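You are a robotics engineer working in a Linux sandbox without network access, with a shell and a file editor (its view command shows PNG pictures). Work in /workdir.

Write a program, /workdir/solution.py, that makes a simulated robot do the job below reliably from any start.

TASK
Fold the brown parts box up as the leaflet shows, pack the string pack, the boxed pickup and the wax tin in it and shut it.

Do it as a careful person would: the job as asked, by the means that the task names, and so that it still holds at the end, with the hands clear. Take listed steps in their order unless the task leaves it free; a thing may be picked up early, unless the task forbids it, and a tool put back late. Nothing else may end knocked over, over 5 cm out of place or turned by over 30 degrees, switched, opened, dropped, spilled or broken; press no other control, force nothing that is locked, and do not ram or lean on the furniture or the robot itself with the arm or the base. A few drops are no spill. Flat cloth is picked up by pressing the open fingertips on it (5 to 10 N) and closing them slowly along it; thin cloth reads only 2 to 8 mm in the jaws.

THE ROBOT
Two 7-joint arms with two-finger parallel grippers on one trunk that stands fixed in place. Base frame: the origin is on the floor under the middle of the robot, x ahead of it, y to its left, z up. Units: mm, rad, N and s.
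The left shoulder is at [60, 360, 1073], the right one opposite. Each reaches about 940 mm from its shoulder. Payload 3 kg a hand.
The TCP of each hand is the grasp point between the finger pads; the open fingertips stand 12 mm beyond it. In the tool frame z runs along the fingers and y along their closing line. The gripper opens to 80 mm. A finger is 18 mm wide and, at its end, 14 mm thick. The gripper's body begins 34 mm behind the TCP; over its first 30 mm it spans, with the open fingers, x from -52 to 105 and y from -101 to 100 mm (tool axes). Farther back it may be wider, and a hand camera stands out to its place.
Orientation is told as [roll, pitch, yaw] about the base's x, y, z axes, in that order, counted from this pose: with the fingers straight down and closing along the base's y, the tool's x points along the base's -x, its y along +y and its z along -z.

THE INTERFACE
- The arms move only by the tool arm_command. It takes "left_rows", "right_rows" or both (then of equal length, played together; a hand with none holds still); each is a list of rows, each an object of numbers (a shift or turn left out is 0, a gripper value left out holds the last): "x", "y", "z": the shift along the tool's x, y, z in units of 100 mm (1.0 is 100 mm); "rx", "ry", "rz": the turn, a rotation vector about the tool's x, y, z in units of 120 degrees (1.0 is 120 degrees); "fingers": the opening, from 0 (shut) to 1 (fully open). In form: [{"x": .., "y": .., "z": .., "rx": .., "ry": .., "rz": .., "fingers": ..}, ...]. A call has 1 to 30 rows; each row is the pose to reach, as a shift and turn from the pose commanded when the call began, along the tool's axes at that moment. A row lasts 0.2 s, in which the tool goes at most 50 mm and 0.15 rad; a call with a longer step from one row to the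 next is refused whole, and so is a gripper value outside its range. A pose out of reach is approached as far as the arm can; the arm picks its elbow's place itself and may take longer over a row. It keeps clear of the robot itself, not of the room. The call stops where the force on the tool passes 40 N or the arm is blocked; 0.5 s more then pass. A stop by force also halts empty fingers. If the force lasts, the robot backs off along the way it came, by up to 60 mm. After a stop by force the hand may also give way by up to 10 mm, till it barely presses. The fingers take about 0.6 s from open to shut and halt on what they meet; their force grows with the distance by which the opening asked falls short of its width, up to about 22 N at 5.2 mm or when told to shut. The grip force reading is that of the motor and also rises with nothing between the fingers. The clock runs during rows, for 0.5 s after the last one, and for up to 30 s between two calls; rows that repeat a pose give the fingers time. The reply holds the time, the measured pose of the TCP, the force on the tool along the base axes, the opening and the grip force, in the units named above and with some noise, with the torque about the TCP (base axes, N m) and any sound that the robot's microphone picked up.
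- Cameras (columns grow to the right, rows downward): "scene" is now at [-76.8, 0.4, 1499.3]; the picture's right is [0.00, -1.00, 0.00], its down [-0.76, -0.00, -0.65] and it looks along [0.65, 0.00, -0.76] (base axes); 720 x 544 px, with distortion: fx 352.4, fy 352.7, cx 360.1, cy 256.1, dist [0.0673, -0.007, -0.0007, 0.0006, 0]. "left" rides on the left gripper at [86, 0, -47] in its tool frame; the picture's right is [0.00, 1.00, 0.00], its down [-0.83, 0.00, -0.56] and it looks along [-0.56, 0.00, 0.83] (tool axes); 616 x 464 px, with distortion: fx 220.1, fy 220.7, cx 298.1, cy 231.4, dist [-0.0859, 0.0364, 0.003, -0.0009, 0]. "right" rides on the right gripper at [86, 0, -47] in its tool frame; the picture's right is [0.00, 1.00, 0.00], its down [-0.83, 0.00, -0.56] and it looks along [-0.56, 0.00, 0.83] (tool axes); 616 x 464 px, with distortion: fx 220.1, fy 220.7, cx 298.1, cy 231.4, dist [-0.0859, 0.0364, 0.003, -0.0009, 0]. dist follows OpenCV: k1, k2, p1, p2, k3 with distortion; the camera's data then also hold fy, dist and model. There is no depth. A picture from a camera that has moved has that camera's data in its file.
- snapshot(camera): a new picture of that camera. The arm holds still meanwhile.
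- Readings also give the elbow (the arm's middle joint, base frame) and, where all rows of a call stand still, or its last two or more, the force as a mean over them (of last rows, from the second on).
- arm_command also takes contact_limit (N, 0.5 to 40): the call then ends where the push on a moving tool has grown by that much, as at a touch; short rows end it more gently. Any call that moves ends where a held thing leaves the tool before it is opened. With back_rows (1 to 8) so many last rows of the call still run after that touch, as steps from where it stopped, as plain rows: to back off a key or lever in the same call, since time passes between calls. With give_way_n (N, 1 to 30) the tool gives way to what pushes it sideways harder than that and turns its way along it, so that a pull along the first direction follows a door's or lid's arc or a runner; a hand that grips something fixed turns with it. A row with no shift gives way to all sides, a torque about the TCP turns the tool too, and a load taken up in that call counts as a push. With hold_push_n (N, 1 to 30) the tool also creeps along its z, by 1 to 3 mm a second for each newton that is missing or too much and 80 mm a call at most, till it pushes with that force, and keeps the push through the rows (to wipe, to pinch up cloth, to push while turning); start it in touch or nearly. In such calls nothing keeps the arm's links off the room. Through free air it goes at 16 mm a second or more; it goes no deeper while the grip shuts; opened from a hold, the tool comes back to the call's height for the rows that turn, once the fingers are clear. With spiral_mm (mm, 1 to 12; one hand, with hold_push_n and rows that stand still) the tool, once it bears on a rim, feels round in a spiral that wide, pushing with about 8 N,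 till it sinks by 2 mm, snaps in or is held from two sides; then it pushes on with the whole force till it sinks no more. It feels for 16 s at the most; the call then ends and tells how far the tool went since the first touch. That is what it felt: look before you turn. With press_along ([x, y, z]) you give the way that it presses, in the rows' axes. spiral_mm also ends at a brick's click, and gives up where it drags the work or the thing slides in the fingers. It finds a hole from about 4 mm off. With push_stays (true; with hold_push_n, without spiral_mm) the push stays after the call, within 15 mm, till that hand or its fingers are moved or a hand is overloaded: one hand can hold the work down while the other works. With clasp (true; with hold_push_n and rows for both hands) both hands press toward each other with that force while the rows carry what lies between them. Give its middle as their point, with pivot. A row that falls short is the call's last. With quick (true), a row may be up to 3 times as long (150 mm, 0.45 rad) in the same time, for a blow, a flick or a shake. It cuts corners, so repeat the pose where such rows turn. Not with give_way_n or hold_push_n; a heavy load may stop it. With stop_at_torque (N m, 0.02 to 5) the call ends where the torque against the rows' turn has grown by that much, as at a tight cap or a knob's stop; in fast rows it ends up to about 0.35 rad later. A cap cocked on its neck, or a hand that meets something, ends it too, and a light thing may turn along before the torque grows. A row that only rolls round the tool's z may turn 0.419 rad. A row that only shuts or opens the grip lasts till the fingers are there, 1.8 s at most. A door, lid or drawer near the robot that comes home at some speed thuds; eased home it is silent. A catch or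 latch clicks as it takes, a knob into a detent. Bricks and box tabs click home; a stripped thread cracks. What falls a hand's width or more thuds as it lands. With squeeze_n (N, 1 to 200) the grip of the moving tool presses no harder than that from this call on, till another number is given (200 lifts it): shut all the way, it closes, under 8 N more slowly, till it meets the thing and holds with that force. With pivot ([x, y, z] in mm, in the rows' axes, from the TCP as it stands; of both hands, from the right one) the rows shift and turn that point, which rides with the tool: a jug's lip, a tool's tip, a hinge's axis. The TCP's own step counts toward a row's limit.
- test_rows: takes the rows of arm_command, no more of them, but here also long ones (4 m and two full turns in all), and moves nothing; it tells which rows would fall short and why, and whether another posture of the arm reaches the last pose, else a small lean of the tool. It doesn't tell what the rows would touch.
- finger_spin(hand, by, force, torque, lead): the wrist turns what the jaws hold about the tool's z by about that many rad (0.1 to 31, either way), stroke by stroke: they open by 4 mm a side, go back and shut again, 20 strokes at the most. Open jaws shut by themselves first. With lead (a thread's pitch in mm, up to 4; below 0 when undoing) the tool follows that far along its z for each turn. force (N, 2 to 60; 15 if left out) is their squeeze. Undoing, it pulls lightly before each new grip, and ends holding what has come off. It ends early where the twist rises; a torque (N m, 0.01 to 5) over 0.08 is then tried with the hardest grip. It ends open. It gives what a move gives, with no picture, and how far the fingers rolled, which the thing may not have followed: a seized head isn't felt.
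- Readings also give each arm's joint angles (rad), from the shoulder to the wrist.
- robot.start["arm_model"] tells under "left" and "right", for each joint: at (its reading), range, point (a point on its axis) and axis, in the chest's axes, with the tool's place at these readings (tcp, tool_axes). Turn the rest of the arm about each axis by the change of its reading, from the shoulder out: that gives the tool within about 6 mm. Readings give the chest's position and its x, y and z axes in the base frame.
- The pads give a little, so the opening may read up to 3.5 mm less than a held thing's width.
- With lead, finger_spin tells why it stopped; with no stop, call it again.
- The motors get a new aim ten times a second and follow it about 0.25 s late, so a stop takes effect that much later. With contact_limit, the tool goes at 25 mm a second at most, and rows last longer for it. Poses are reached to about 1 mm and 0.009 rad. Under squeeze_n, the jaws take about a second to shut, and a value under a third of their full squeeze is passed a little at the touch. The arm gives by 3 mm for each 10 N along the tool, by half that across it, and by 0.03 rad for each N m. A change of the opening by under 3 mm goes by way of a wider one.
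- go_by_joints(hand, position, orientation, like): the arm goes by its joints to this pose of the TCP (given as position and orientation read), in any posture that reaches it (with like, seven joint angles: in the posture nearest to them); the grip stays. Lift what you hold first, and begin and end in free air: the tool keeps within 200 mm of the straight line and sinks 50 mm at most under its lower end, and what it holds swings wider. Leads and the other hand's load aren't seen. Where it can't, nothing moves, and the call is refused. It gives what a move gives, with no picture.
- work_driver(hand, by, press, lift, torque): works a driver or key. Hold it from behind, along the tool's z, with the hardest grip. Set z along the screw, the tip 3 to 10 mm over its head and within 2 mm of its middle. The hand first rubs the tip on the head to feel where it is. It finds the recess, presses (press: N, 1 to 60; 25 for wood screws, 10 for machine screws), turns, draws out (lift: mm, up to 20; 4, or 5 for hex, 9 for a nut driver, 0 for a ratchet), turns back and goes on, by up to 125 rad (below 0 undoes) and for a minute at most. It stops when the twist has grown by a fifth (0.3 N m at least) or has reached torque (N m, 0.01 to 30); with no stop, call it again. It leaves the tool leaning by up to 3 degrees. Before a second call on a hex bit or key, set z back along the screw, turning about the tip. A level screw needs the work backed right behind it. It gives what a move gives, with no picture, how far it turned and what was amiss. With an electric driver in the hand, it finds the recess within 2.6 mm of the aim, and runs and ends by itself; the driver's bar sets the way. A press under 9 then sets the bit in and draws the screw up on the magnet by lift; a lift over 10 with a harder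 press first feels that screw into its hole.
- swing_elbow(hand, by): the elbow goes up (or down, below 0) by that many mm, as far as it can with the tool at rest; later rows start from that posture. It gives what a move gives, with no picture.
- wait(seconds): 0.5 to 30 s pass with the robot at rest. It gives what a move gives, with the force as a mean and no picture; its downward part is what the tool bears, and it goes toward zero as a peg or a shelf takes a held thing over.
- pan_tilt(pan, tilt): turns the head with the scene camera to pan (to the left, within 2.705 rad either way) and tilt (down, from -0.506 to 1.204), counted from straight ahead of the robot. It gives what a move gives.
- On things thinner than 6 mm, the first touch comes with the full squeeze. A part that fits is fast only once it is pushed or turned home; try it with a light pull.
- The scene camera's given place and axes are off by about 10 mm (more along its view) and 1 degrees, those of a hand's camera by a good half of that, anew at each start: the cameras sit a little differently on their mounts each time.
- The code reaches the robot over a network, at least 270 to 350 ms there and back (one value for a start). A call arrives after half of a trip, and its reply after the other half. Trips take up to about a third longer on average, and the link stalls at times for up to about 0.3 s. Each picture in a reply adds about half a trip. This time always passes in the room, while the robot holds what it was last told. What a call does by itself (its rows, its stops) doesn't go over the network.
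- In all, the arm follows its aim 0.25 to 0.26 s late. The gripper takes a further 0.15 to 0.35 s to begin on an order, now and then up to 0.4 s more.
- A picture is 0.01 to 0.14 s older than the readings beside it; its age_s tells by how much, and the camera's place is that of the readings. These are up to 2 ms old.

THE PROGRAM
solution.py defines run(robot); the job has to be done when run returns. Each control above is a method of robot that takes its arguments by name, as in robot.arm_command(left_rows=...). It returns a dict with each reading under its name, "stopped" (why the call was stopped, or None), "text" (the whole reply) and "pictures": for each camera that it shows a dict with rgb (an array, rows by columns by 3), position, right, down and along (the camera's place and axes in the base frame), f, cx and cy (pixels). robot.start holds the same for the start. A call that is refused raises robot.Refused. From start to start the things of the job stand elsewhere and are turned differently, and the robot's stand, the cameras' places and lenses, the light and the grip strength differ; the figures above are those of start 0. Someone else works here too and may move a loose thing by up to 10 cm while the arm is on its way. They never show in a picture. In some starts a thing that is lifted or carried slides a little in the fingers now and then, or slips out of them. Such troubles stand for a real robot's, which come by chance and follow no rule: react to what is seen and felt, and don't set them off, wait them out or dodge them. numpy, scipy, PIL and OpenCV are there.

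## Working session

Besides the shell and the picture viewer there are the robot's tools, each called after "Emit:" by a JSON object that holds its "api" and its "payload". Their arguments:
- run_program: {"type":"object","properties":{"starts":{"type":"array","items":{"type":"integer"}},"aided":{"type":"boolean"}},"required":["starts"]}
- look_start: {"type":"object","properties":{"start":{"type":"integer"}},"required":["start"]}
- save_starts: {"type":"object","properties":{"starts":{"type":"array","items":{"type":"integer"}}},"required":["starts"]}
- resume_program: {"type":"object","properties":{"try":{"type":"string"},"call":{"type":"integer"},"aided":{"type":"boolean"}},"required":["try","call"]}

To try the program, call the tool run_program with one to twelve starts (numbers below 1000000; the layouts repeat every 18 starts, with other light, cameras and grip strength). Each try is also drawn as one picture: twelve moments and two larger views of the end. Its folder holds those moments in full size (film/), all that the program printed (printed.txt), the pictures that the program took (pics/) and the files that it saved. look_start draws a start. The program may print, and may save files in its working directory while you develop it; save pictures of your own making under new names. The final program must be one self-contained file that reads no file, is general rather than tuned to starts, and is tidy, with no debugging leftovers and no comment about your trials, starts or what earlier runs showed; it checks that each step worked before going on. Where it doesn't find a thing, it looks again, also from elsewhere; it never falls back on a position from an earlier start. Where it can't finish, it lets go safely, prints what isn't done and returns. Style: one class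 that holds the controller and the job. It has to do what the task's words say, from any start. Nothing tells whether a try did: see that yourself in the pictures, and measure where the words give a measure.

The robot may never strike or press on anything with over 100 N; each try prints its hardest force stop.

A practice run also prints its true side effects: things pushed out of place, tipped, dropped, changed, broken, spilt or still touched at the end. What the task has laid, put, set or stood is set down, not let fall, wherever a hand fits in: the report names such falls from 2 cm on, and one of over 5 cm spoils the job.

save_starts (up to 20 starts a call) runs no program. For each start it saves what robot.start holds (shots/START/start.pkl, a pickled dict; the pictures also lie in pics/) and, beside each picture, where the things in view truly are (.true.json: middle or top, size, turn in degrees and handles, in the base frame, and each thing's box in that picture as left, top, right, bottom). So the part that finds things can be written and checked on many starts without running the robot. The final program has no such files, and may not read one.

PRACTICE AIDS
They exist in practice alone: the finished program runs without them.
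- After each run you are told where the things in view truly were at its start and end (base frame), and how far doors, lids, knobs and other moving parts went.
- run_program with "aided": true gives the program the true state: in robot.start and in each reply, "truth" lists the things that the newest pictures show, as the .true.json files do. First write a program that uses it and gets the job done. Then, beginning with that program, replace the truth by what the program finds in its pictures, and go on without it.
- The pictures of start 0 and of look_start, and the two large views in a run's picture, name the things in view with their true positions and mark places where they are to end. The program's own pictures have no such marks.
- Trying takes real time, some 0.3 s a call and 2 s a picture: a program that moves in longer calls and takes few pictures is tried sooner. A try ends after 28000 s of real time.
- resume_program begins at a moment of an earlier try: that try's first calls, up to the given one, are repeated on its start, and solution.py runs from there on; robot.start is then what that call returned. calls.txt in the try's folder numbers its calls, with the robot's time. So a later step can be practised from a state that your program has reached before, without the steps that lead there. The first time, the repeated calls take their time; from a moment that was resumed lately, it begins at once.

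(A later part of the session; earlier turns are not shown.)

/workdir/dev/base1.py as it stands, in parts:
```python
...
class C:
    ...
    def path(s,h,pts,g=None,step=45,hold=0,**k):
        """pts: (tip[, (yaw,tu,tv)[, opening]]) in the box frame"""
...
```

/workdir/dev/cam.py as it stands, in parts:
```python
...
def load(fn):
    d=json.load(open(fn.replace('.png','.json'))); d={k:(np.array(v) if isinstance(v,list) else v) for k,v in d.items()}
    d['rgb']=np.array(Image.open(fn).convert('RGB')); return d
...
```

```bash
cd /workdir && cat dev/mk.sh && cat dev/base1.py && cat dev/t1.py
```

```text
#!/bin/bash
# usage: mk.sh "python statements"
cd /workdir; cat dev/base1.py dev/t1.py > solution.py
cat >> solution.py <<EE
def run(robot):
    c=C(robot)
    try: $1
    except Stop: c.log('STOP','left','right',all=True)
EE
import numpy as np, time, pickle
from scipy.spatial.transform import Rotation as Rot
R0=np.diag([-1.,1,-1]); rad=np.radians; A=lambda *a: np.array(a,float); Z=A(0,0,1)
np.set_printoptions(precision=1,suppress=True,linewidth=200)
TIP=12.4
def rpy(r,p,y): return Rot.from_euler('xyz',[r,p,y]).as_matrix()@R0
def rot(ax,deg): return Rot.from_euler(ax,deg,degrees=True).as_matrix()
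def sin(a): return np.sin(rad(a))
def cos(a): return np.cos(rad(a))
def O(yaw=0,tu=0,tv=0): return Rot.from_rotvec(rad([-tv,tu,0])).as_matrix()@rot('z',yaw)@R0
def unO(R,h):
    b=-R[:,2]; n=np.hypot(*b[:2]); t=np.degrees(np.arctan2(n,b[2]))*b[:2]/max(n,1e-9)
    M=Rot.from_rotvec(rad([-t[1],t[0],0])).as_matrix().T@R@R0; y=np.degrees(np.arctan2(M[1,0],M[0,0]))
    m=-60 if h=='left' else 60
    return A((y-m+180)%360-180+m,*t)
SH={'left side':'Ls','right side':'Rs','left front ear':'LFe','right front ear':'RFe','left back ear':'LBe','right back ear':'RBe','front wall':'F','wall top':'T','inner wall':'I','back wall':'B','lid':'Lid','left lid wing':'Lw','right lid wing':'Rw','lid flap':'Fl'}
def f0(v): return '['+' '.join(f'{x:.0f}' for x in v)+']'
def f1(v): return '['+' '.join(f'{x:.1f}' for x in v)+']'
AM0={'left': {'at': [0.08657, 0.04451, 0.02583, 2.16142, -0.0014, 0.93567, 0.11362], 'range': [[-2.86234, 2.86234], [-1.72788, 1.72788], [-2.86234, 2.86234], [0.10472, 3.03687], [-2.86234, 2.86234], [-0.57596, 3.12414], [-3.64774, 2.07694]], 'point': [[60.0, 360.0, 0.0], [60.0, 360.0, 0.0], [74.0, 358.8, 315.7], [155.9, 349.5, 312.0], [511.7, 309.2, 150.6], [511.7, 309.2, 150.6], [599.1, 299.3, 43.6]], 'axis': [[0.0, 0.0, -1.0], [0.0864, 0.9963, 0.0], [-0.0443, 0.0038, -0.999], [0.112, 0.9937, -0.0011], [-0.7999, 0.0909, 0.5932], [0.1129, 0.9936, 0.0], [0.0, 0.0, 1.0]], 'slides': [False, False, False, False, False, False, False], 'tcp': [599.1, 299.3, -56.4], 'tool_axes': [[-1.0, -0.0004, 0.0], [-0.0004, 1.0, 0.0], [0.0, 0.0, -1.0]]}, 'right': {'at': [0.0761, -0.09983, 0.07802, 2.38901, 0.0103, 0.85224, 0.14643], 'range': [[-2.86234, 2.86234], [-1.72788, 1.72788], [-2.86234, 2.86234], [0.10472, 3.03687], [-2.86234, 2.86234], [-0.57596, 3.12414], [-3.64774, 2.07694]], 'point':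 [[60.0, -360.0, 0.0], [60.0, -360.0, 0.0], [28.6, -362.4, 314.4], [109.7, -349.8, 322.6], [449.2, -298.7, 131.9], [449.2, -298.7, 131.9], [536.3, -285.8, 24.9]], 'axis': [[0.0, 0.0, 1.0], [-0.0759, 0.9971, 0.0], [-0.0994, -0.0076, 0.995], [-0.153, 0.9882, -0.0078], [0.7446, 0.1101, -0.6583], [-0.1462, 0.9893, 0.0], [0.0, 0.0, -1.0]], 'slides': [False, False, False, False, False, False, False], 'tcp': [536.3, -285.8, -75.1], 'tool_axes': [[-1.0, -0.0004, 0.0], [-0.0004, 1.0, 0.0], [0.0, 0.0, -1.0]]}}
class Stop(Exception): pass
class C:
    def __init__(s,robot):
        s.r=robot; s.last=robot.start; s.T={}; s.n=0; s.seen={}
        if 'left_position' not in s.last: s.wait()
        s.cmd={}
        for h in ('left','right'): s.sync(h)
        s.take(s.last); s.frame()
    def take(s,r):
        t=r.get('truth'); s.now={}
        for x in t or []: s.T[x['name']]=x; s.now[x['name']]=x
    def frame(s):
        b=s.T.get('brown parts box'); y=b['yaw']
        ax=[np.degrees(np.arctan2(x['axis'][1],x['axis'][0])) for n,x in s.now.items() if 'axis' in x and n[16:] in('left side','right side','front wall','back wall','lid','wall top','inner wall','lid flap')]
        if ax: y=(y+y+np.mean([(a-y+45)%90-45 for a in ax]))/2
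        s.o=np.array([*b['centre'][:2],740.]); s.B=rot('z',y)
    def ang(s,all=False):
        b=s.now.get('brown parts box')
        o=f"box{f0(s.B.T@(np.array(b['centre'])-s.o))}y{b['yaw']:.0f}t{b['tilt']} " if b else ''
        for k,v in SH.items():
            x=s.now.get('brown parts box '+k)
            if x and (all or abs(x['now']-s.seen.get(k,0))>1.5): o+=f"{v}={x['now']:.0f} "; s.seen[k]=x['now']
        return o
    def log(s,tag,*hs,all=False):
        o=f"#{s.n} {tag} "
        for h in hs: o+=f"{h[0].upper()}{f0(s.tip(h))} F{f1(s.force(h))} "
        print(o+s.ang(all))
    def force(s,h): return s.B.T@np.array(s.last[h+'_contact_force'])
    def snap(s,c):
        r=s.r.snapshot(camera=c); s.n+=1; s.take(r); return r['pictures'][c]
    def meas(s,h): return np.array(s.last[h+'_position'],float), rpy(*s.last[h+'_orientation'])
    def tip(s,h,cmd=False):
        p,R=s.cmd[h] if cmd else s.meas(h); return s.B.T@(p+R[:,2]*TIP-s.o)
    def ori(s,h): return unO(s.B.T@s.cmd[h][1],h)
    def path(s,h,pts,g=None,step=45,hold=0,**k):
        """pts: (tip[, (yaw,tu,tv)[, opening]]) in the box frame"""
        P=[]; q0=s.tip(h,1); o0=s.ori(h); g0=g
        for w in pts:
            if not isinstance(w,tuple): w=(w,)
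            q=np.array(w[0],float); o=o0 if len(w)<2 or w[1] is None else np.array(w[1],float); g1=w[2] if len(w)>2 else g0
            if g0 is None: g0=g1
            n=int(max(1,np.ceil(np.linalg.norm(q-q0)/step),np.ceil((abs(o-o0)[0]+np.linalg.norm((o-o0)[1:]))/8)))
            for i in range(1,n+1):
                R=s.B@O(*(o0+(o-o0)*i/n)); P.append((s.o+s.B@(q0+(q-q0)*i/n)-TIP*R[:,2],R,None if g1 is None else g0+(g1-g0)*i/n))
            q0,o0,g0=q,o,g1
        P+= [P[-1]]*hold
        pa=k.pop('press_along',None)
        while P:
            p0,Ra=s.cmd[h]; rows=[]; n=0
            if pa is not None: k['press_along']=[float(x) for x in Ra.T@s.B@np.array(pa,float)]
            for p,R,gg in P[:30]:
                b=Rot.from_matrix(Ra.T@R).as_rotvec()
                if np.linalg.norm(b)>2.0: break
                row=dict(zip(['x','y','z','rx','ry','rz'],map(float,[*(Ra.T@(p-p0)/100),*(b/rad(120))])))
                if gg is not None: row['fingers']=float(gg/80)
                rows.append(row); n+=1
            s.last=s.r.arm_command(**{h+'_rows':rows},**k); s.n+=1; s.take(s.last)
            for l in s.last['text'].split('\n'):
                if not l.startswith(('t:','left_','right_','chest','head','left joints','right joints','stops so')) and 'changed by as much' not in l: print(f'   !#{s.n}',l[:260])
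            if s.last['stopped'] or 'hold_push_n' in k or 'give_way_n' in k:
                s.sync(h)
                if s.last['stopped'] and 'changed by as much' not in s.last['stopped']: raise Stop
                if s.last['stopped']: break
            else:
                s.cmd[h]=P[n-1][:2]
                e=s.tip(h)-s.tip(h,1)
                if 'out of reach' in s.last['text']: print(f'   !#{s.n} short',h,f0(e),f0(s.tip(h)),f1(s.last[h+'_joint angles'])); s.sync(h); raise Stop
            P=P[n:]
        return s.last
    def sync(s,h):
        p,R=s.meas(h); f=R.T@np.array(s.last[h+'_contact_force'])
        s.cmd[h]=(p-R@(f*[.15,.15,.3]),R)
    def go(s,h,q,o=None,**k): return s.path(h,[(q,o)],**k)
    def by(s,h,d,o=None,**k): return s.go(h,s.tip(h,1)+d,o,**k)
    def fine(s,h,q,o=None,**k):
        s.go(h,q,o,hold=1,**k); o=s.ori(h)
        s.cmd[h]=s.meas(h); return s.go(h,q,o,hold=1)
    def wait(s,t=.5): s.last=s.r.wait(seconds=t); s.n+=1; s.take(s.last)
    def fk(s,h,q):
        m=AM0[h]; R=np.eye(3); t=A(0,0,1073); P=[];Ax=[]
        for a,p,d in zip(np.array(m['axis']),np.array(m['point']),q-np.array(m['at'])):
            P.append(R@p+t); Ax.append(R@a); r=Rot.from_rotvec(a*d).as_matrix(); t=t+R@(p-r@p); R=R@r
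        t=R@m['tcp']+t
        return t,R@np.array(m['tool_axes']).T,np.r_[np.cross(Ax,t-np.array(P)).T/300,np.array(Ax).T]
    def solve(s,h,p,R,want=.4):
        q=A(0,.3,want,2.1,0,.8,0); p0,Ra,_=s.fk(h,q); o0=unO(Ra,h); o=unO(R,h)
        for w in list(np.linspace(0,1,12))+[1]*8:
            for _ in range(2):
                t,Rt,J=s.fk(h,q); J[:,2]=0; e=np.r_[(p0+(p-p0)*w-t)/300,Rot.from_matrix(O(*(o0+(o-o0)*w))@Rt.T).as_rotvec()]
                q+=J.T@np.linalg.solve(J@J.T+1e-3*np.eye(6),e)
        return q
    def posture(s,h,want=.4):
        q0=np.array(s.last[h+'_joint angles']); q=s.solve(h,*s.cmd[h],want)
        if abs(q-q0).max()<.5: return
        p,R=s.cmd[h]
        s.last=s.r.go_by_joints(hand=h,position=p.tolist(),orientation=Rot.from_matrix(R@R0).as_euler('xyz').tolist(),like=q.tolist()); s.n+=1; s.take(s.last)
        if abs(s.last[h+'_joint angles']-q).max()>.15 or s.last['stopped']: print('  posture',f1(q0),f1(q),f1(s.last[h+'_joint angles']),s.last['stopped'])
    def travel(s,h,q,o,z=110,g=0):
        t=s.tip(h,1); q=A(*q)
        s.path(h,[A(t[0],t[1],max(z,t[2]))]); s.path(h,[(A(q[0],q[1],max(z,q[2])),o)],g=g)
        s.posture(h)
        if q[2]<z: s.fine(h,q,o)
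    def park(s,h,o=None):
        sg=1 if h=='left' else -1
        s.travel(h,[-20,sg*260,200],s.ori(h)*[1,0,0] if o is None else o,z=110)
    def hold(s,h,q,o,g=0,f=25):
        s.travel(h,[*q,14],o,g=g)
        s.go(h,[*q,-3],contact_limit=4,step=2)
        s.by(h,0*Z,hold=6,hold_push_n=f,push_stays=True,press_along=-Z)
    def release(s,h):
        s.sync(h); s.by(h,Z*15,step=5)
    def corner(s,o,n,g=0):
        """offset from the tip's middle to its part that lies farthest along n"""
        R=O(*o); return R[:,0]*8.5*np.clip(20*R[:,0]@n,-1,1)+R[:,1]*(13.5+g/2)*np.clip(20*R[:,1]@n,-1,1)
    def edge_lift(s,h,H,d,L,o,top=78):
        H=A(*H,0); d=A(*d,0); q=H-d*(L+4)-s.corner(o,d-Z)
        s.travel(h,q+8*Z,o)
        s.go(h,q-3*Z,contact_limit=2,step=1.2)
        s.by(h,0*Z,hold=9,hold_push_n=12,press_along=d); s.log('push',h)
        q=s.tip(h,1); r=L-3
        s.path(h,[q+d*r*(1-cos(a))+Z*r*sin(a) for a in np.linspace(0,top,7)[1:]]); s.log('arc',h)
        s.by(h,-d*(r*(1-cos(top))+8)+3*Z,step=12); s.log('off')
    def fold(s,h,H,d,L,o,o2,top,r=27,t=2):
        H=A(*H,0); d=A(*d,0); o=A(*o); o2=A(*o2)
        s.fine(h,H-d*(L+2)+3*Z-s.corner(o,d-Z),o)
        pts=[(H+d*(-L*cos(a)-1.5*sin(a))+Z*max(3,L*sin(a)-(L-r))-s.corner(o,d-Z),o) for a in (30,45,60,75,90)]
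        for a in np.linspace(90,top,7)[1:]:
            oo=o+(o2-o)*min(1,(a-90)/30)
            pts.append((H+d*(-r*cos(a)-1.5*sin(a))+Z*(1.5+r*sin(a)-1.5*cos(a))-s.corner(oo,d-Z),oo))
        s.path(h,pts,step=6); s.wait(t); s.log('fold',h)
        s.path(h,[(H+Z*(r+8),o2),(H-d*25+Z*(r+8),o),(H-d*35+Z*70,o)],step=12); s.log('set')
def sides(c):
    c.park('right',(0,0,0))
    c.travel('left',[0,50,230],(0,-25,0)); c.snap('left'); c.frame()
    c.hold('left',[50,40],(0,20,18))
    c.edge_lift('right',[-81.5,35],[1,0],49.5,(0,0,-15)); c.frame()
    c.fold('right',[-81.5,-40],[1,0],49.5,(0,0,-18),(0,-10,-20),150)
    c.park('right'); c.release('left'); c.park('left'); c.frame()
    c.hold('right',[-42,-20],(0,0,-18)); c.log('hold','right')
    c.edge_lift('left',[81.5,-20],[-1,0],49.5,(-180,0,18)); c.frame()
    c.fold('left',[81.5,40],[-1,0],49.5,(-180,0,18),(-180,10,20),150,t=20)
    c.park('left'); c.release('right'); c.park('right'); c.frame(); c.log('sides',all=True)
def ear(c,h,su,sv,top=145,r=41,z=14):
    H=A(su*81.5,sv*68.3,z); pts=[]
    def P(a,back=0,up=0):
        e=A(-su*sin(a),sv*cos(a),0); n=A(su*cos(a),sv*sin(a),0)
        yaw=-sv*(a if su<0 else 180-a); lean=5*np.clip((90-a)/45,0,1)
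        return (H+e*(r-3*a/145)+n*(10+back)+up*Z,(yaw,*(lean*n[:2])))
    c.travel(h,*P(0,20))
    c.path(h,[P(a) for a in np.linspace(0,top,20)],step=12,hold=5); c.log('ear',h)
    c.path(h,[P(a) for a in np.linspace(top,75,5)[1:]]+[P(72,3,55)],step=15); c.log('set')
def ears(c):
    c.hold('left',[0,180],(-90,0,5),g=80,f=15); c.frame()
    for su in(-1,1): ear(c,'right',su,-1)
    c.park('right',(90,0,0)); c.release('left'); c.park('left'); c.snap('right')
    c.hold('right',[0,-160],(90,0,-5),g=80,f=15); c.frame()
    for su in(-1,1): ear(c,'left',su,1)
    c.park('left',(-90,0,0)); c.release('right'); c.park('right'); c.log('ears',all=True)
    c.travel('left',[0,50,130],(-90,0,0),g=80); c.snap('left'); c.log('ears',all=True)
def front1(c):
    h='right'
    c.hold('left',[0,30],(-90,0,0)); c.log('hold','left'); c.frame()
    c.travel(h,[0,-190,110],(90,0,0)); c.snap('right')
    c.edge_lift(h,[0,-124],[0,1],50,(90,0,0)); c.frame()
    c.fine(h,[0,-186,3])
    for v,z in((-167,3),(-150,18),(-130,30),(-112,36),(-100,36),(-88,35),(-73,33)):
        c.go(h,[0,v-8.5,z],step=6); c.log('up',h)
    c.wait(2); c.path(h,[A(0,-115,33),A(0,-140,60)],step=10); c.log('set',all=True)
```

```bash
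cd /workdir && cat dev/model.py dev/cam.py; ls; ls runs; ls runs/014_start3 runs/014_start3/*; nproc
```

```text
import pickle,json,numpy as np
from base1 import *
AM=pickle.load(open('/workdir/shots/0/start.pkl','rb'))['arm_model']
LAY=[(541,-18,-22),(636,81,18),(503,-6,36),(488,-1,-3),(473,-51,-14),(510,81,21),(476,-234,1),(432,134,16),(594,-37,31),(648,-5,-6),(611,-101,-13),(457,-107,-11),(538,61,18),(543,172,26),(563,-55,21),(607,101,3),(569,88,12),(482,0,13)]
def rv(a,t):
    K=np.array([[0,-a[2],a[1]],[a[2],0,-a[0]],[-a[1],a[0],0]]); return np.eye(3)+np.sin(t)*K+(1-np.cos(t))*K@K
M={h:{k:np.array(v,float) for k,v in AM[h].items()} for h in AM}
def fk(h,q):
    m=M[h]; R=np.eye(3); t=A(0,0,1073); P=[];Ax=[]
    for i in range(7):
        a=m['axis'][i]/np.linalg.norm(m['axis'][i]); p=m['point'][i]; P.append(R@p+t); Ax.append(R@a)
        r=rv(a,q[i]-m['at'][i]); t=t+R@(p-r@p); R=R@r
    return R@m['tcp']+t,R@m['tool_axes'].T,np.array(P),np.array(Ax)
HOME=A(0,0,0,2.2,0,.94,0)
def ik1(h,p,R,q,it=12):
    lo,hi=M[h]['range'].T
    for k in range(it):
        t,Rt,P,Ax=fk(h,q); e=np.r_[(p-t)/300,Rot.from_matrix(R@Rt.T).as_rotvec()]
        if np.linalg.norm(e)<2e-3 and k>1: break
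        J=np.r_[np.cross(Ax,t-P).T/300,Ax.T]; w=np.ones(7)
        for _ in range(2):
            Jw=J*w; Ji=Jw.T@np.linalg.inv(Jw@Jw.T+1e-3*np.eye(6))
            d=Ji@e+(np.eye(7)-Ji@Jw)@((HOME-q)*A(1,1,1,0,.3,0,0)*w)*.1*(k<2)
            bad=(q+d<lo)|(q+d>hi)
            if not bad.any(): break
            w=np.where(bad,.05,1)
        q=np.clip(q+d*min(1,.4/abs(d).max()),lo,hi)
    return q,np.linalg.norm(e)
def ik(h,lay,tip,o):
    q=HOME.copy(); p0=fk(h,q)[0]; B=rot('z',lay[2]); R=B@O(*o); p=A(lay[0],lay[1],740)+B@A(*tip)-TIP*R[:,2]
    for s in np.linspace(0,1,7)[1:]: q,e=ik1(h,p0+(p-p0)*s,rot('z',lay[2]*s)@O(*(A(*o)*s)),q,4 if s<1 else 30)
    return q,e
def line(a,b,r1,r2,n): return [(*(a+(b-a)*s),r1+(r2-r1)*s) for s in np.linspace(0,1,n)]
HAND=np.array(line(A(0,-80,-56),A(0,80,-56),22,22,9)+line(A(0,-70,-85),A(0,70,-85),31,31,7)+line(A(86,0,-55),A(30,0,-90),22,18,4)+line(A(0,0,0),A(0,0,-30),14,20,3)+[(-32,0,-75,20)])
def spheres(h,q):
    t,R,P,Ax=fk(h,q); W=P[4]; f=Ax[4]*np.sign(Ax[4]@(W-P[3])); s=Ax[5]*(1 if h=='right' else -1); z=R[:,2]
    S=line(P[0],P[2],62,60,5)+line(P[3]-45*Ax[3],P[3]+45*Ax[3],62,62,2)+line(W-330*f,W-210*f,58,56,4)+line(W-190*f+35*s,W-70*f+85*s,45,32,4)+line(W-10*f+80*s,W,46,50,4)+line(t-225*z,t-135*z,47,47,5)
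    H=np.c_[HAND[:,:3]@R.T+t,HAND[:,3]]
    return np.r_[np.array(S),H]
def clear(qa,qb):
    a=spheres('left',qa); b=spheres('right',qb)
    return (np.linalg.norm(a[:,None,:3]-b[None,:,:3],axis=2)-a[:,None,3]-b[None,:,3]).min()
def ev(name,L,R,lays=LAY):
    o=[]
    for lay in lays:
        l=L(lay) if callable(L) else L; r=R(lay) if callable(R) else R
        qa,ea=ik('left',lay,*l); qb,eb=ik('right',lay,*r)
        fl=''
        for h,q,e in(('left',qa,ea),('right',qb,eb)):
            m=np.minimum(q-M[h]['range'][:,0],M[h]['range'][:,1]-q)
            if e>.01: fl+=h[0].upper()+'!'
            elif m.min()<.12: fl+=h[0]+str(m.argmin()+1)
            elif q[3]<.7: fl+=h[0]+'~'
        o.append(f'{clear(qa,qb):.0f}{fl}')
    print(name,' '.join(o))
import json,numpy as np,cv2
from PIL import Image
def load(fn):
    d=json.load(open(fn.replace('.png','.json'))); d={k:(np.array(v) if isinstance(v,list) else v) for k,v in d.items()}
    d['rgb']=np.array(Image.open(fn).convert('RGB')); return d
def proj(c,P):
    P=np.asarray(P,float); q=(P-c['position'])@np.array([c['right'],c['down'],c['along']]).T
    x=q[...,0]/q[...,2]; y=q[...,1]/q[...,2]; k1,k2,p1,p2,k3=c['dist']; r2=x*x+y*y
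    k=1+k1*r2+k2*r2**2+k3*r2**3
    u=x*k+2*p1*x*y+p2*(r2+2*x*x); v=y*k+p1*(r2+2*y*y)+2*p2*x*y
    return np.stack([u*c['f']+c['cx'],v*c['fy']+c['cy']],-1)
dev
pics
runs
shots
solution.py
start0
002_start3
003_start3
004_start3
005_start3
006_start3
007_start3
008_start3
009_start3
010_start3
011_start3
012_start3
013_start3
014_start3
runs/014_start3/calls.txt
runs/014_start3/film.png
runs/014_start3/printed.txt
runs/014_start3/solution.py

runs/014_start3:
calls.txt
film
film.png
pics
printed.txt
solution.py

runs/014_start3/film:
00_125s.png
01_141s.png
02_149s.png
03_171s.png
04_183s.png
05_205s.png
06_217s.png
07_243s.png
08_258s.png
09_289s.png
10_305s.png
11_326s.png

runs/014_start3/pics:
151_left.json
151_left.png
162_right.json
162_right.png
2
```

View /workdir/runs/014_start3/film.png

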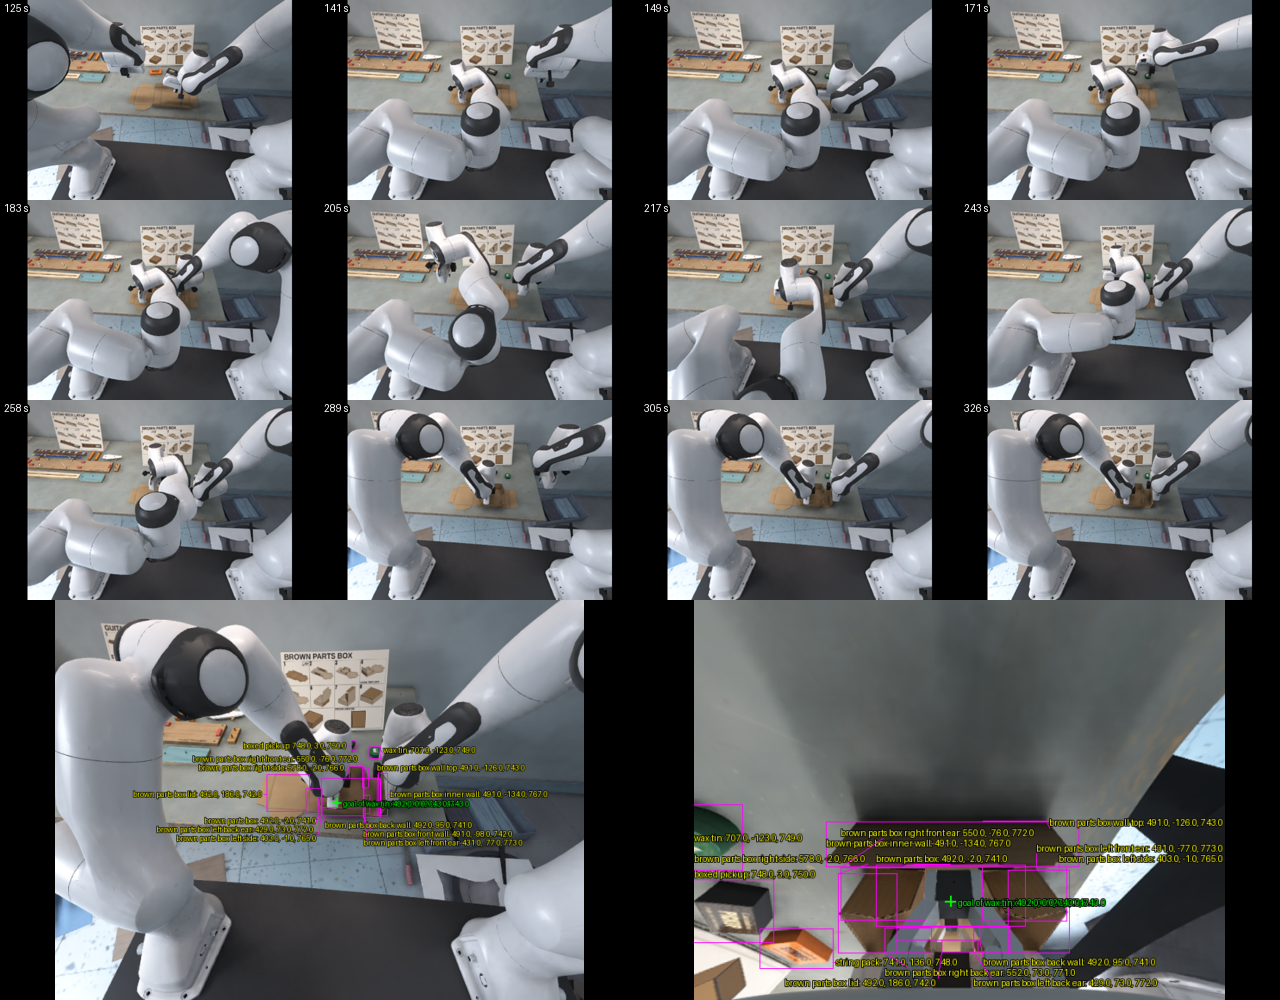

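View /workdir/runs/002_start3/pics/026_right.png

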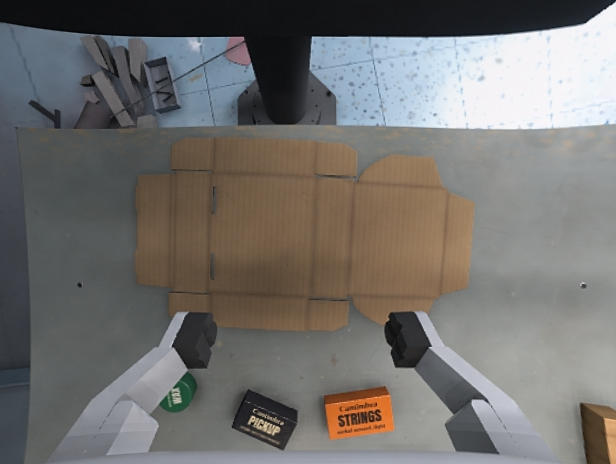

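```bash
cd /workdir && cat runs/014_start3/printed.txt; tail -30 runs/014_start3/calls.txt; ls pics; python3 -c "
import json
d=json.load(open('shots/3/pics/000_scene.true.json')) if __import__('os').path.exists('shots/3/pics/000_scene.true.json') else None
print(json.dumps(d)[:5000])"; ls shots/3 shots/3/pics
```

```text
#7 hold L[1 32 3] F[-5.5 6.2 26.1] box[0 0 1]y0t0 Ls=74 Rs=77 LFe=75 RFe=77 LBe=76 RBe=77 
#16 push R[1 -184 0] F[-0.4 -11.7 1.1] box[1 -1 1]y0t0 
#17 arc R[2 -142 49] F[-1.9 -3.1 6.0] box[1 0 1]y0t0 T=12 I=73 
#18 off box[1 0 1]y0t0 T=2 I=34 
#21 up R[0 -178 3] F[0.1 -0.2 0.5] box[0 0 1]y0t0 
#22 up R[1 -160 20] F[1.0 -2.8 0.6] box[0 0 1]y0t0 T=7 I=55 
#23 up R[1 -140 31] F[0.2 -1.5 2.5] box[0 0 1]y0t0 F=6 T=12 I=71 
#24 up R[1 -124 37] F[0.7 -4.7 0.9] box[0 0 1]y0t0 F=17 T=14 I=91 
#25 up R[-0 -110 36] F[0.3 -3.5 1.9] box[0 0 1]y0t0 F=14 T=12 I=118 
#26 up R[-0 -99 36] F[-0.7 -2.3 0.7] box[0 0 1]y0t0 LFe=78 F=11 I=128 
#27 up R[-1 -84 34] F[1.0 -0.2 0.9] box[0 0 1]y0t0 LFe=76 F=6 T=10 I=133 
#29 set box[1 -1 1]y0t0 Ls=74 Rs=77 LFe=76 RFe=77 LBe=76 RBe=77 F=2 T=1 I=76 B=0 Lid=-0 
117 273.5 s snapshot
118 274.8 s arm_command
119 276.6 s arm_command
120 280.5 s go_by_joints
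121 282.1 s arm_command
122 283.5 s arm_command
123 286.2 s arm_command
124 288.6 s arm_command
125 289.6 s arm_command
126 291.9 s arm_command
127 292.3 s snapshot
128 293.5 s arm_command
129 294.6 s arm_command
130 296.4 s arm_command
131 297.7 s arm_command
132 300.4 s arm_command
133 303.3 s arm_command
134 305.4 s arm_command
135 307.0 s arm_command
136 308.6 s arm_command
137 310.0 s arm_command
138 311.3 s arm_command
139 313.0 s arm_command
140 314.6 s arm_command
141 316.3 s arm_command
142 317.6 s arm_command
143 319.1 s arm_command
144 320.5 s arm_command
145 323.4 s wait
146 326.0 s arm_command
{"time_s": 0.0, "things": [{"name": "brown parts box", "centre": [488.0, -1.0, 741.0], "size": [163.0, 143.0, 3.0], "yaw": -3.0, "tilt": 0, "foot_top_z": [740.0, 743.0], "box": [360, 240, 420, 296]}, {"name": "string pack", "centre": [741.0, 136.0, 748.0], "size": [92.0, 54.0, 17.0], "yaw": 98.0, "tilt": 0, "foot_top_z": [740.0, 757.0], "box": [334, 187, 365, 204]}, {"name": "brown parts box inside", "top": [488.0, 1.0, 743.0], "size": [136.0, 106.0], "yaw": -3.0}, {"name": "boxed pickup", "centre": [748.0, 3.0, 750.0], "size": [80.0, 46.0, 21.0], "yaw": 65.0, "tilt": 0, "foot_top_z": [740.0, 761.0], "box": [378, 184, 409, 207]}, {"name": "wax tin", "centre": [707.0, -123.0, 749.0], "size": [50.0, 50.0, 19.0], "yaw": -172.0, "tilt": 0, "foot_top_z": [740.0, 759.0], "box": [428, 199, 445, 215]}, {"name": "brown parts box right lid wing", "centre": [592.0, 185.0, 741.0], "handles": [[607.0, 196.0, 741.0]], "moves": "turns", "axis": [-0.05, -1.0, 0.0], "pivot": [573.0, 183.0, 741.0], "now": 0.0, "shut_open": [90.0, 0.0], "box": [305, 225, 347, 239]}, {"name": "brown parts box lid flap", "centre": [500.0, 273.0, 741.0], "handles": [[501.0, 285.0, 741.0]], "moves": "turns",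 "axis": [1.0, -0.05, 0.0], "pivot": [499.0, 252.0, 741.0], "now": 0.0, "shut_open": [90.0, 0.0], "box": [274, 236, 302, 279]}, {"name": "brown parts box lid", "centre": [496.0, 186.0, 741.0], "moves": "turns", "axis": [1.0, -0.05, 0.0], "pivot": [493.0, 120.0, 741.0], "now": -0.0, "shut_open": [90.0, 0.0], "box": [288, 235, 349, 287]}, {"name": "brown parts box right back ear", "centre": [598.0, 90.0, 741.0], "handles": [[595.0, 111.0, 741.0]], "moves": "turns", "axis": [1.0, -0.05, 0.0], "pivot": [598.0, 62.0, 741.0], "now": 0.0, "shut_open": [90.0, 0.0], "box": [349, 226, 371, 240]}, {"name": "brown parts box inner wall", "centre": [481.0, -152.0, 741.0], "handles": [[480.0, -168.0, 741.0]], "moves": "turns", "axis": [-1.0, 0.05, 0.0], "pivot": [482.0, -128.0, 741.0], "now": 0.0, "shut_open": [90.0, 0.0], "box": [442, 247, 463, 298]}, {"name": "brown parts box wall top", "centre": [482.0, -125.0, 741.0], "moves": "turns", "axis": [-1.0, 0.05, 0.0], "pivot": [482.0, -121.0, 741.0], "now": -0.0, "shut_open": [90.0, 0.0], "box": [439, 247, 443, 297]}, {"name": "brown parts box back wall", "centre": [492.0, 95.0, 741.0], "moves": "turns", "axis": [1.0, -0.05, 0.0], "pivot": [491.0, 71.0, 741.0], "now": -0.0, "shut_open": [90.0, 0.0], "box": [340, 238, 367, 290]}, {"name": "brown parts box front wall", "centre": [483.0, -97.0, 741.0], "moves": "turns", "axis": [-1.0, 0.05, 0.0], "pivot": [485.0, -72.0, 741.0], "now": -0.0, "shut_open": [90.0, 0.0], "box": [419, 244, 440, 298]}, {"name": "brown parts box right front ear", "centre": [589.0, -103.0, 741.0], "handles": [[584.0, -126.0, 741.0]], "moves": "turns", "axis": [-1.0, 0.05, 0.0], "pivot": [591.0, -74.0, 741.0], "now": -0.0, "shut_open": [90.0, 0.0], "box": [419, 231, 442, 246]}, {"name": "brown parts box left lid wing",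 "centre": [401.0, 194.0, 741.0], "handles": [[387.0, 206.0, 741.0]], "moves": "turns", "axis": [0.05, 1.0, 0.0], "pivot": [420.0, 190.0, 741.0], "now": 0.0, "shut_open": [90.0, 0.0], "box": [290, 281, 338, 298]}, {"name": "pin block", "centre": [768.0, 465.0, 749.0], "size": [32.0, 90.0, 18.0], "yaw": -90.0, "tilt": 0, "foot_top_z": [740.0, 758.0], "box": [234, 173, 254, 196]}]}
shots/3:
pics
start.pkl

shots/3/pics:
000_left.json
000_left.png
000_left.true.json
000_right.json
000_right.png
000_right.true.json
000_scene.json
000_scene.png
000_scene.true.json
```

```bash
cd /workdir && ls runs/002_start3/pics runs/013_start3/pics; python3 -c "
from PIL import Image
import glob
fs=sorted(glob.glob('runs/002_start3/pics/*.png'))
ims=[Image.open(f).convert('RGB').resize((308,232)) for f in fs]
W=Image.new('RGB',(308*4,232*((len(ims)+3)//4)))
for i,m in enumerate(ims): W.paste(m,(308*(i%4),232*(i//4)))
W.save('pics/a.png')"
```

```text
runs/002_start3/pics:
000_left.json
000_left.png
000_right.json
000_right.png
000_scene.json
000_scene.png
003_right.json
003_right.png
006_right.json
006_right.png
008_right.json
008_right.png
011_right.json
011_right.png
013_right.json
013_right.png
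015_right.json
015_right.png
019_right.json
019_right.png
021_right.json
021_right.png
024_right.json
024_right.png
026_right.json
026_right.png

runs/013_start3/pics:
111_right.json
111_right.png
150_left.json
150_left.png
```

View /workdir/pics/a.png

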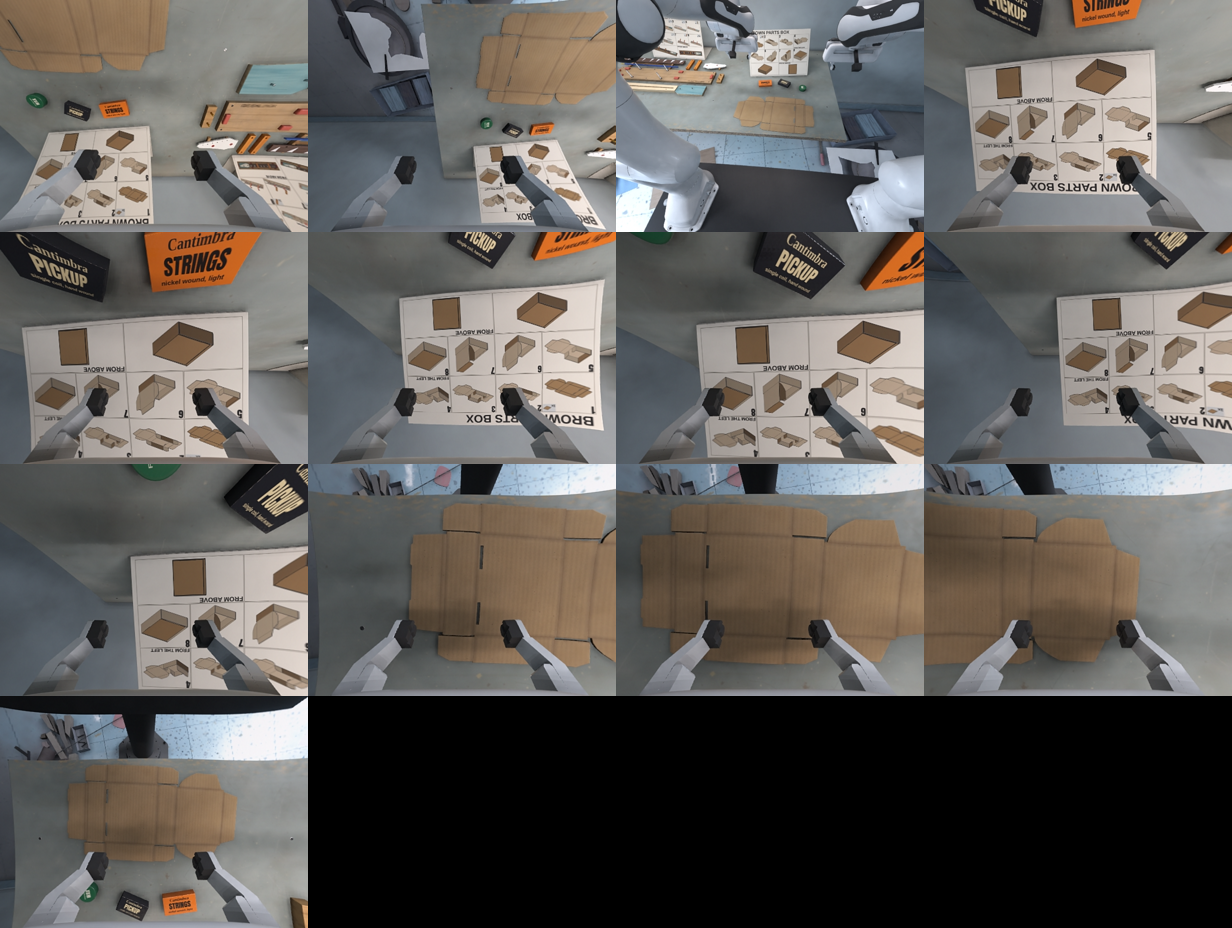

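```bash
cd /workdir && python3 -c "
from PIL import Image
a=Image.open('runs/002_start3/pics/008_right.png').convert('RGB').rotate(180).crop((0,60,450,380)).resize((1350,960),Image.LANCZOS)
a.save('pics/a.png')"
```

```text
(no output)
```

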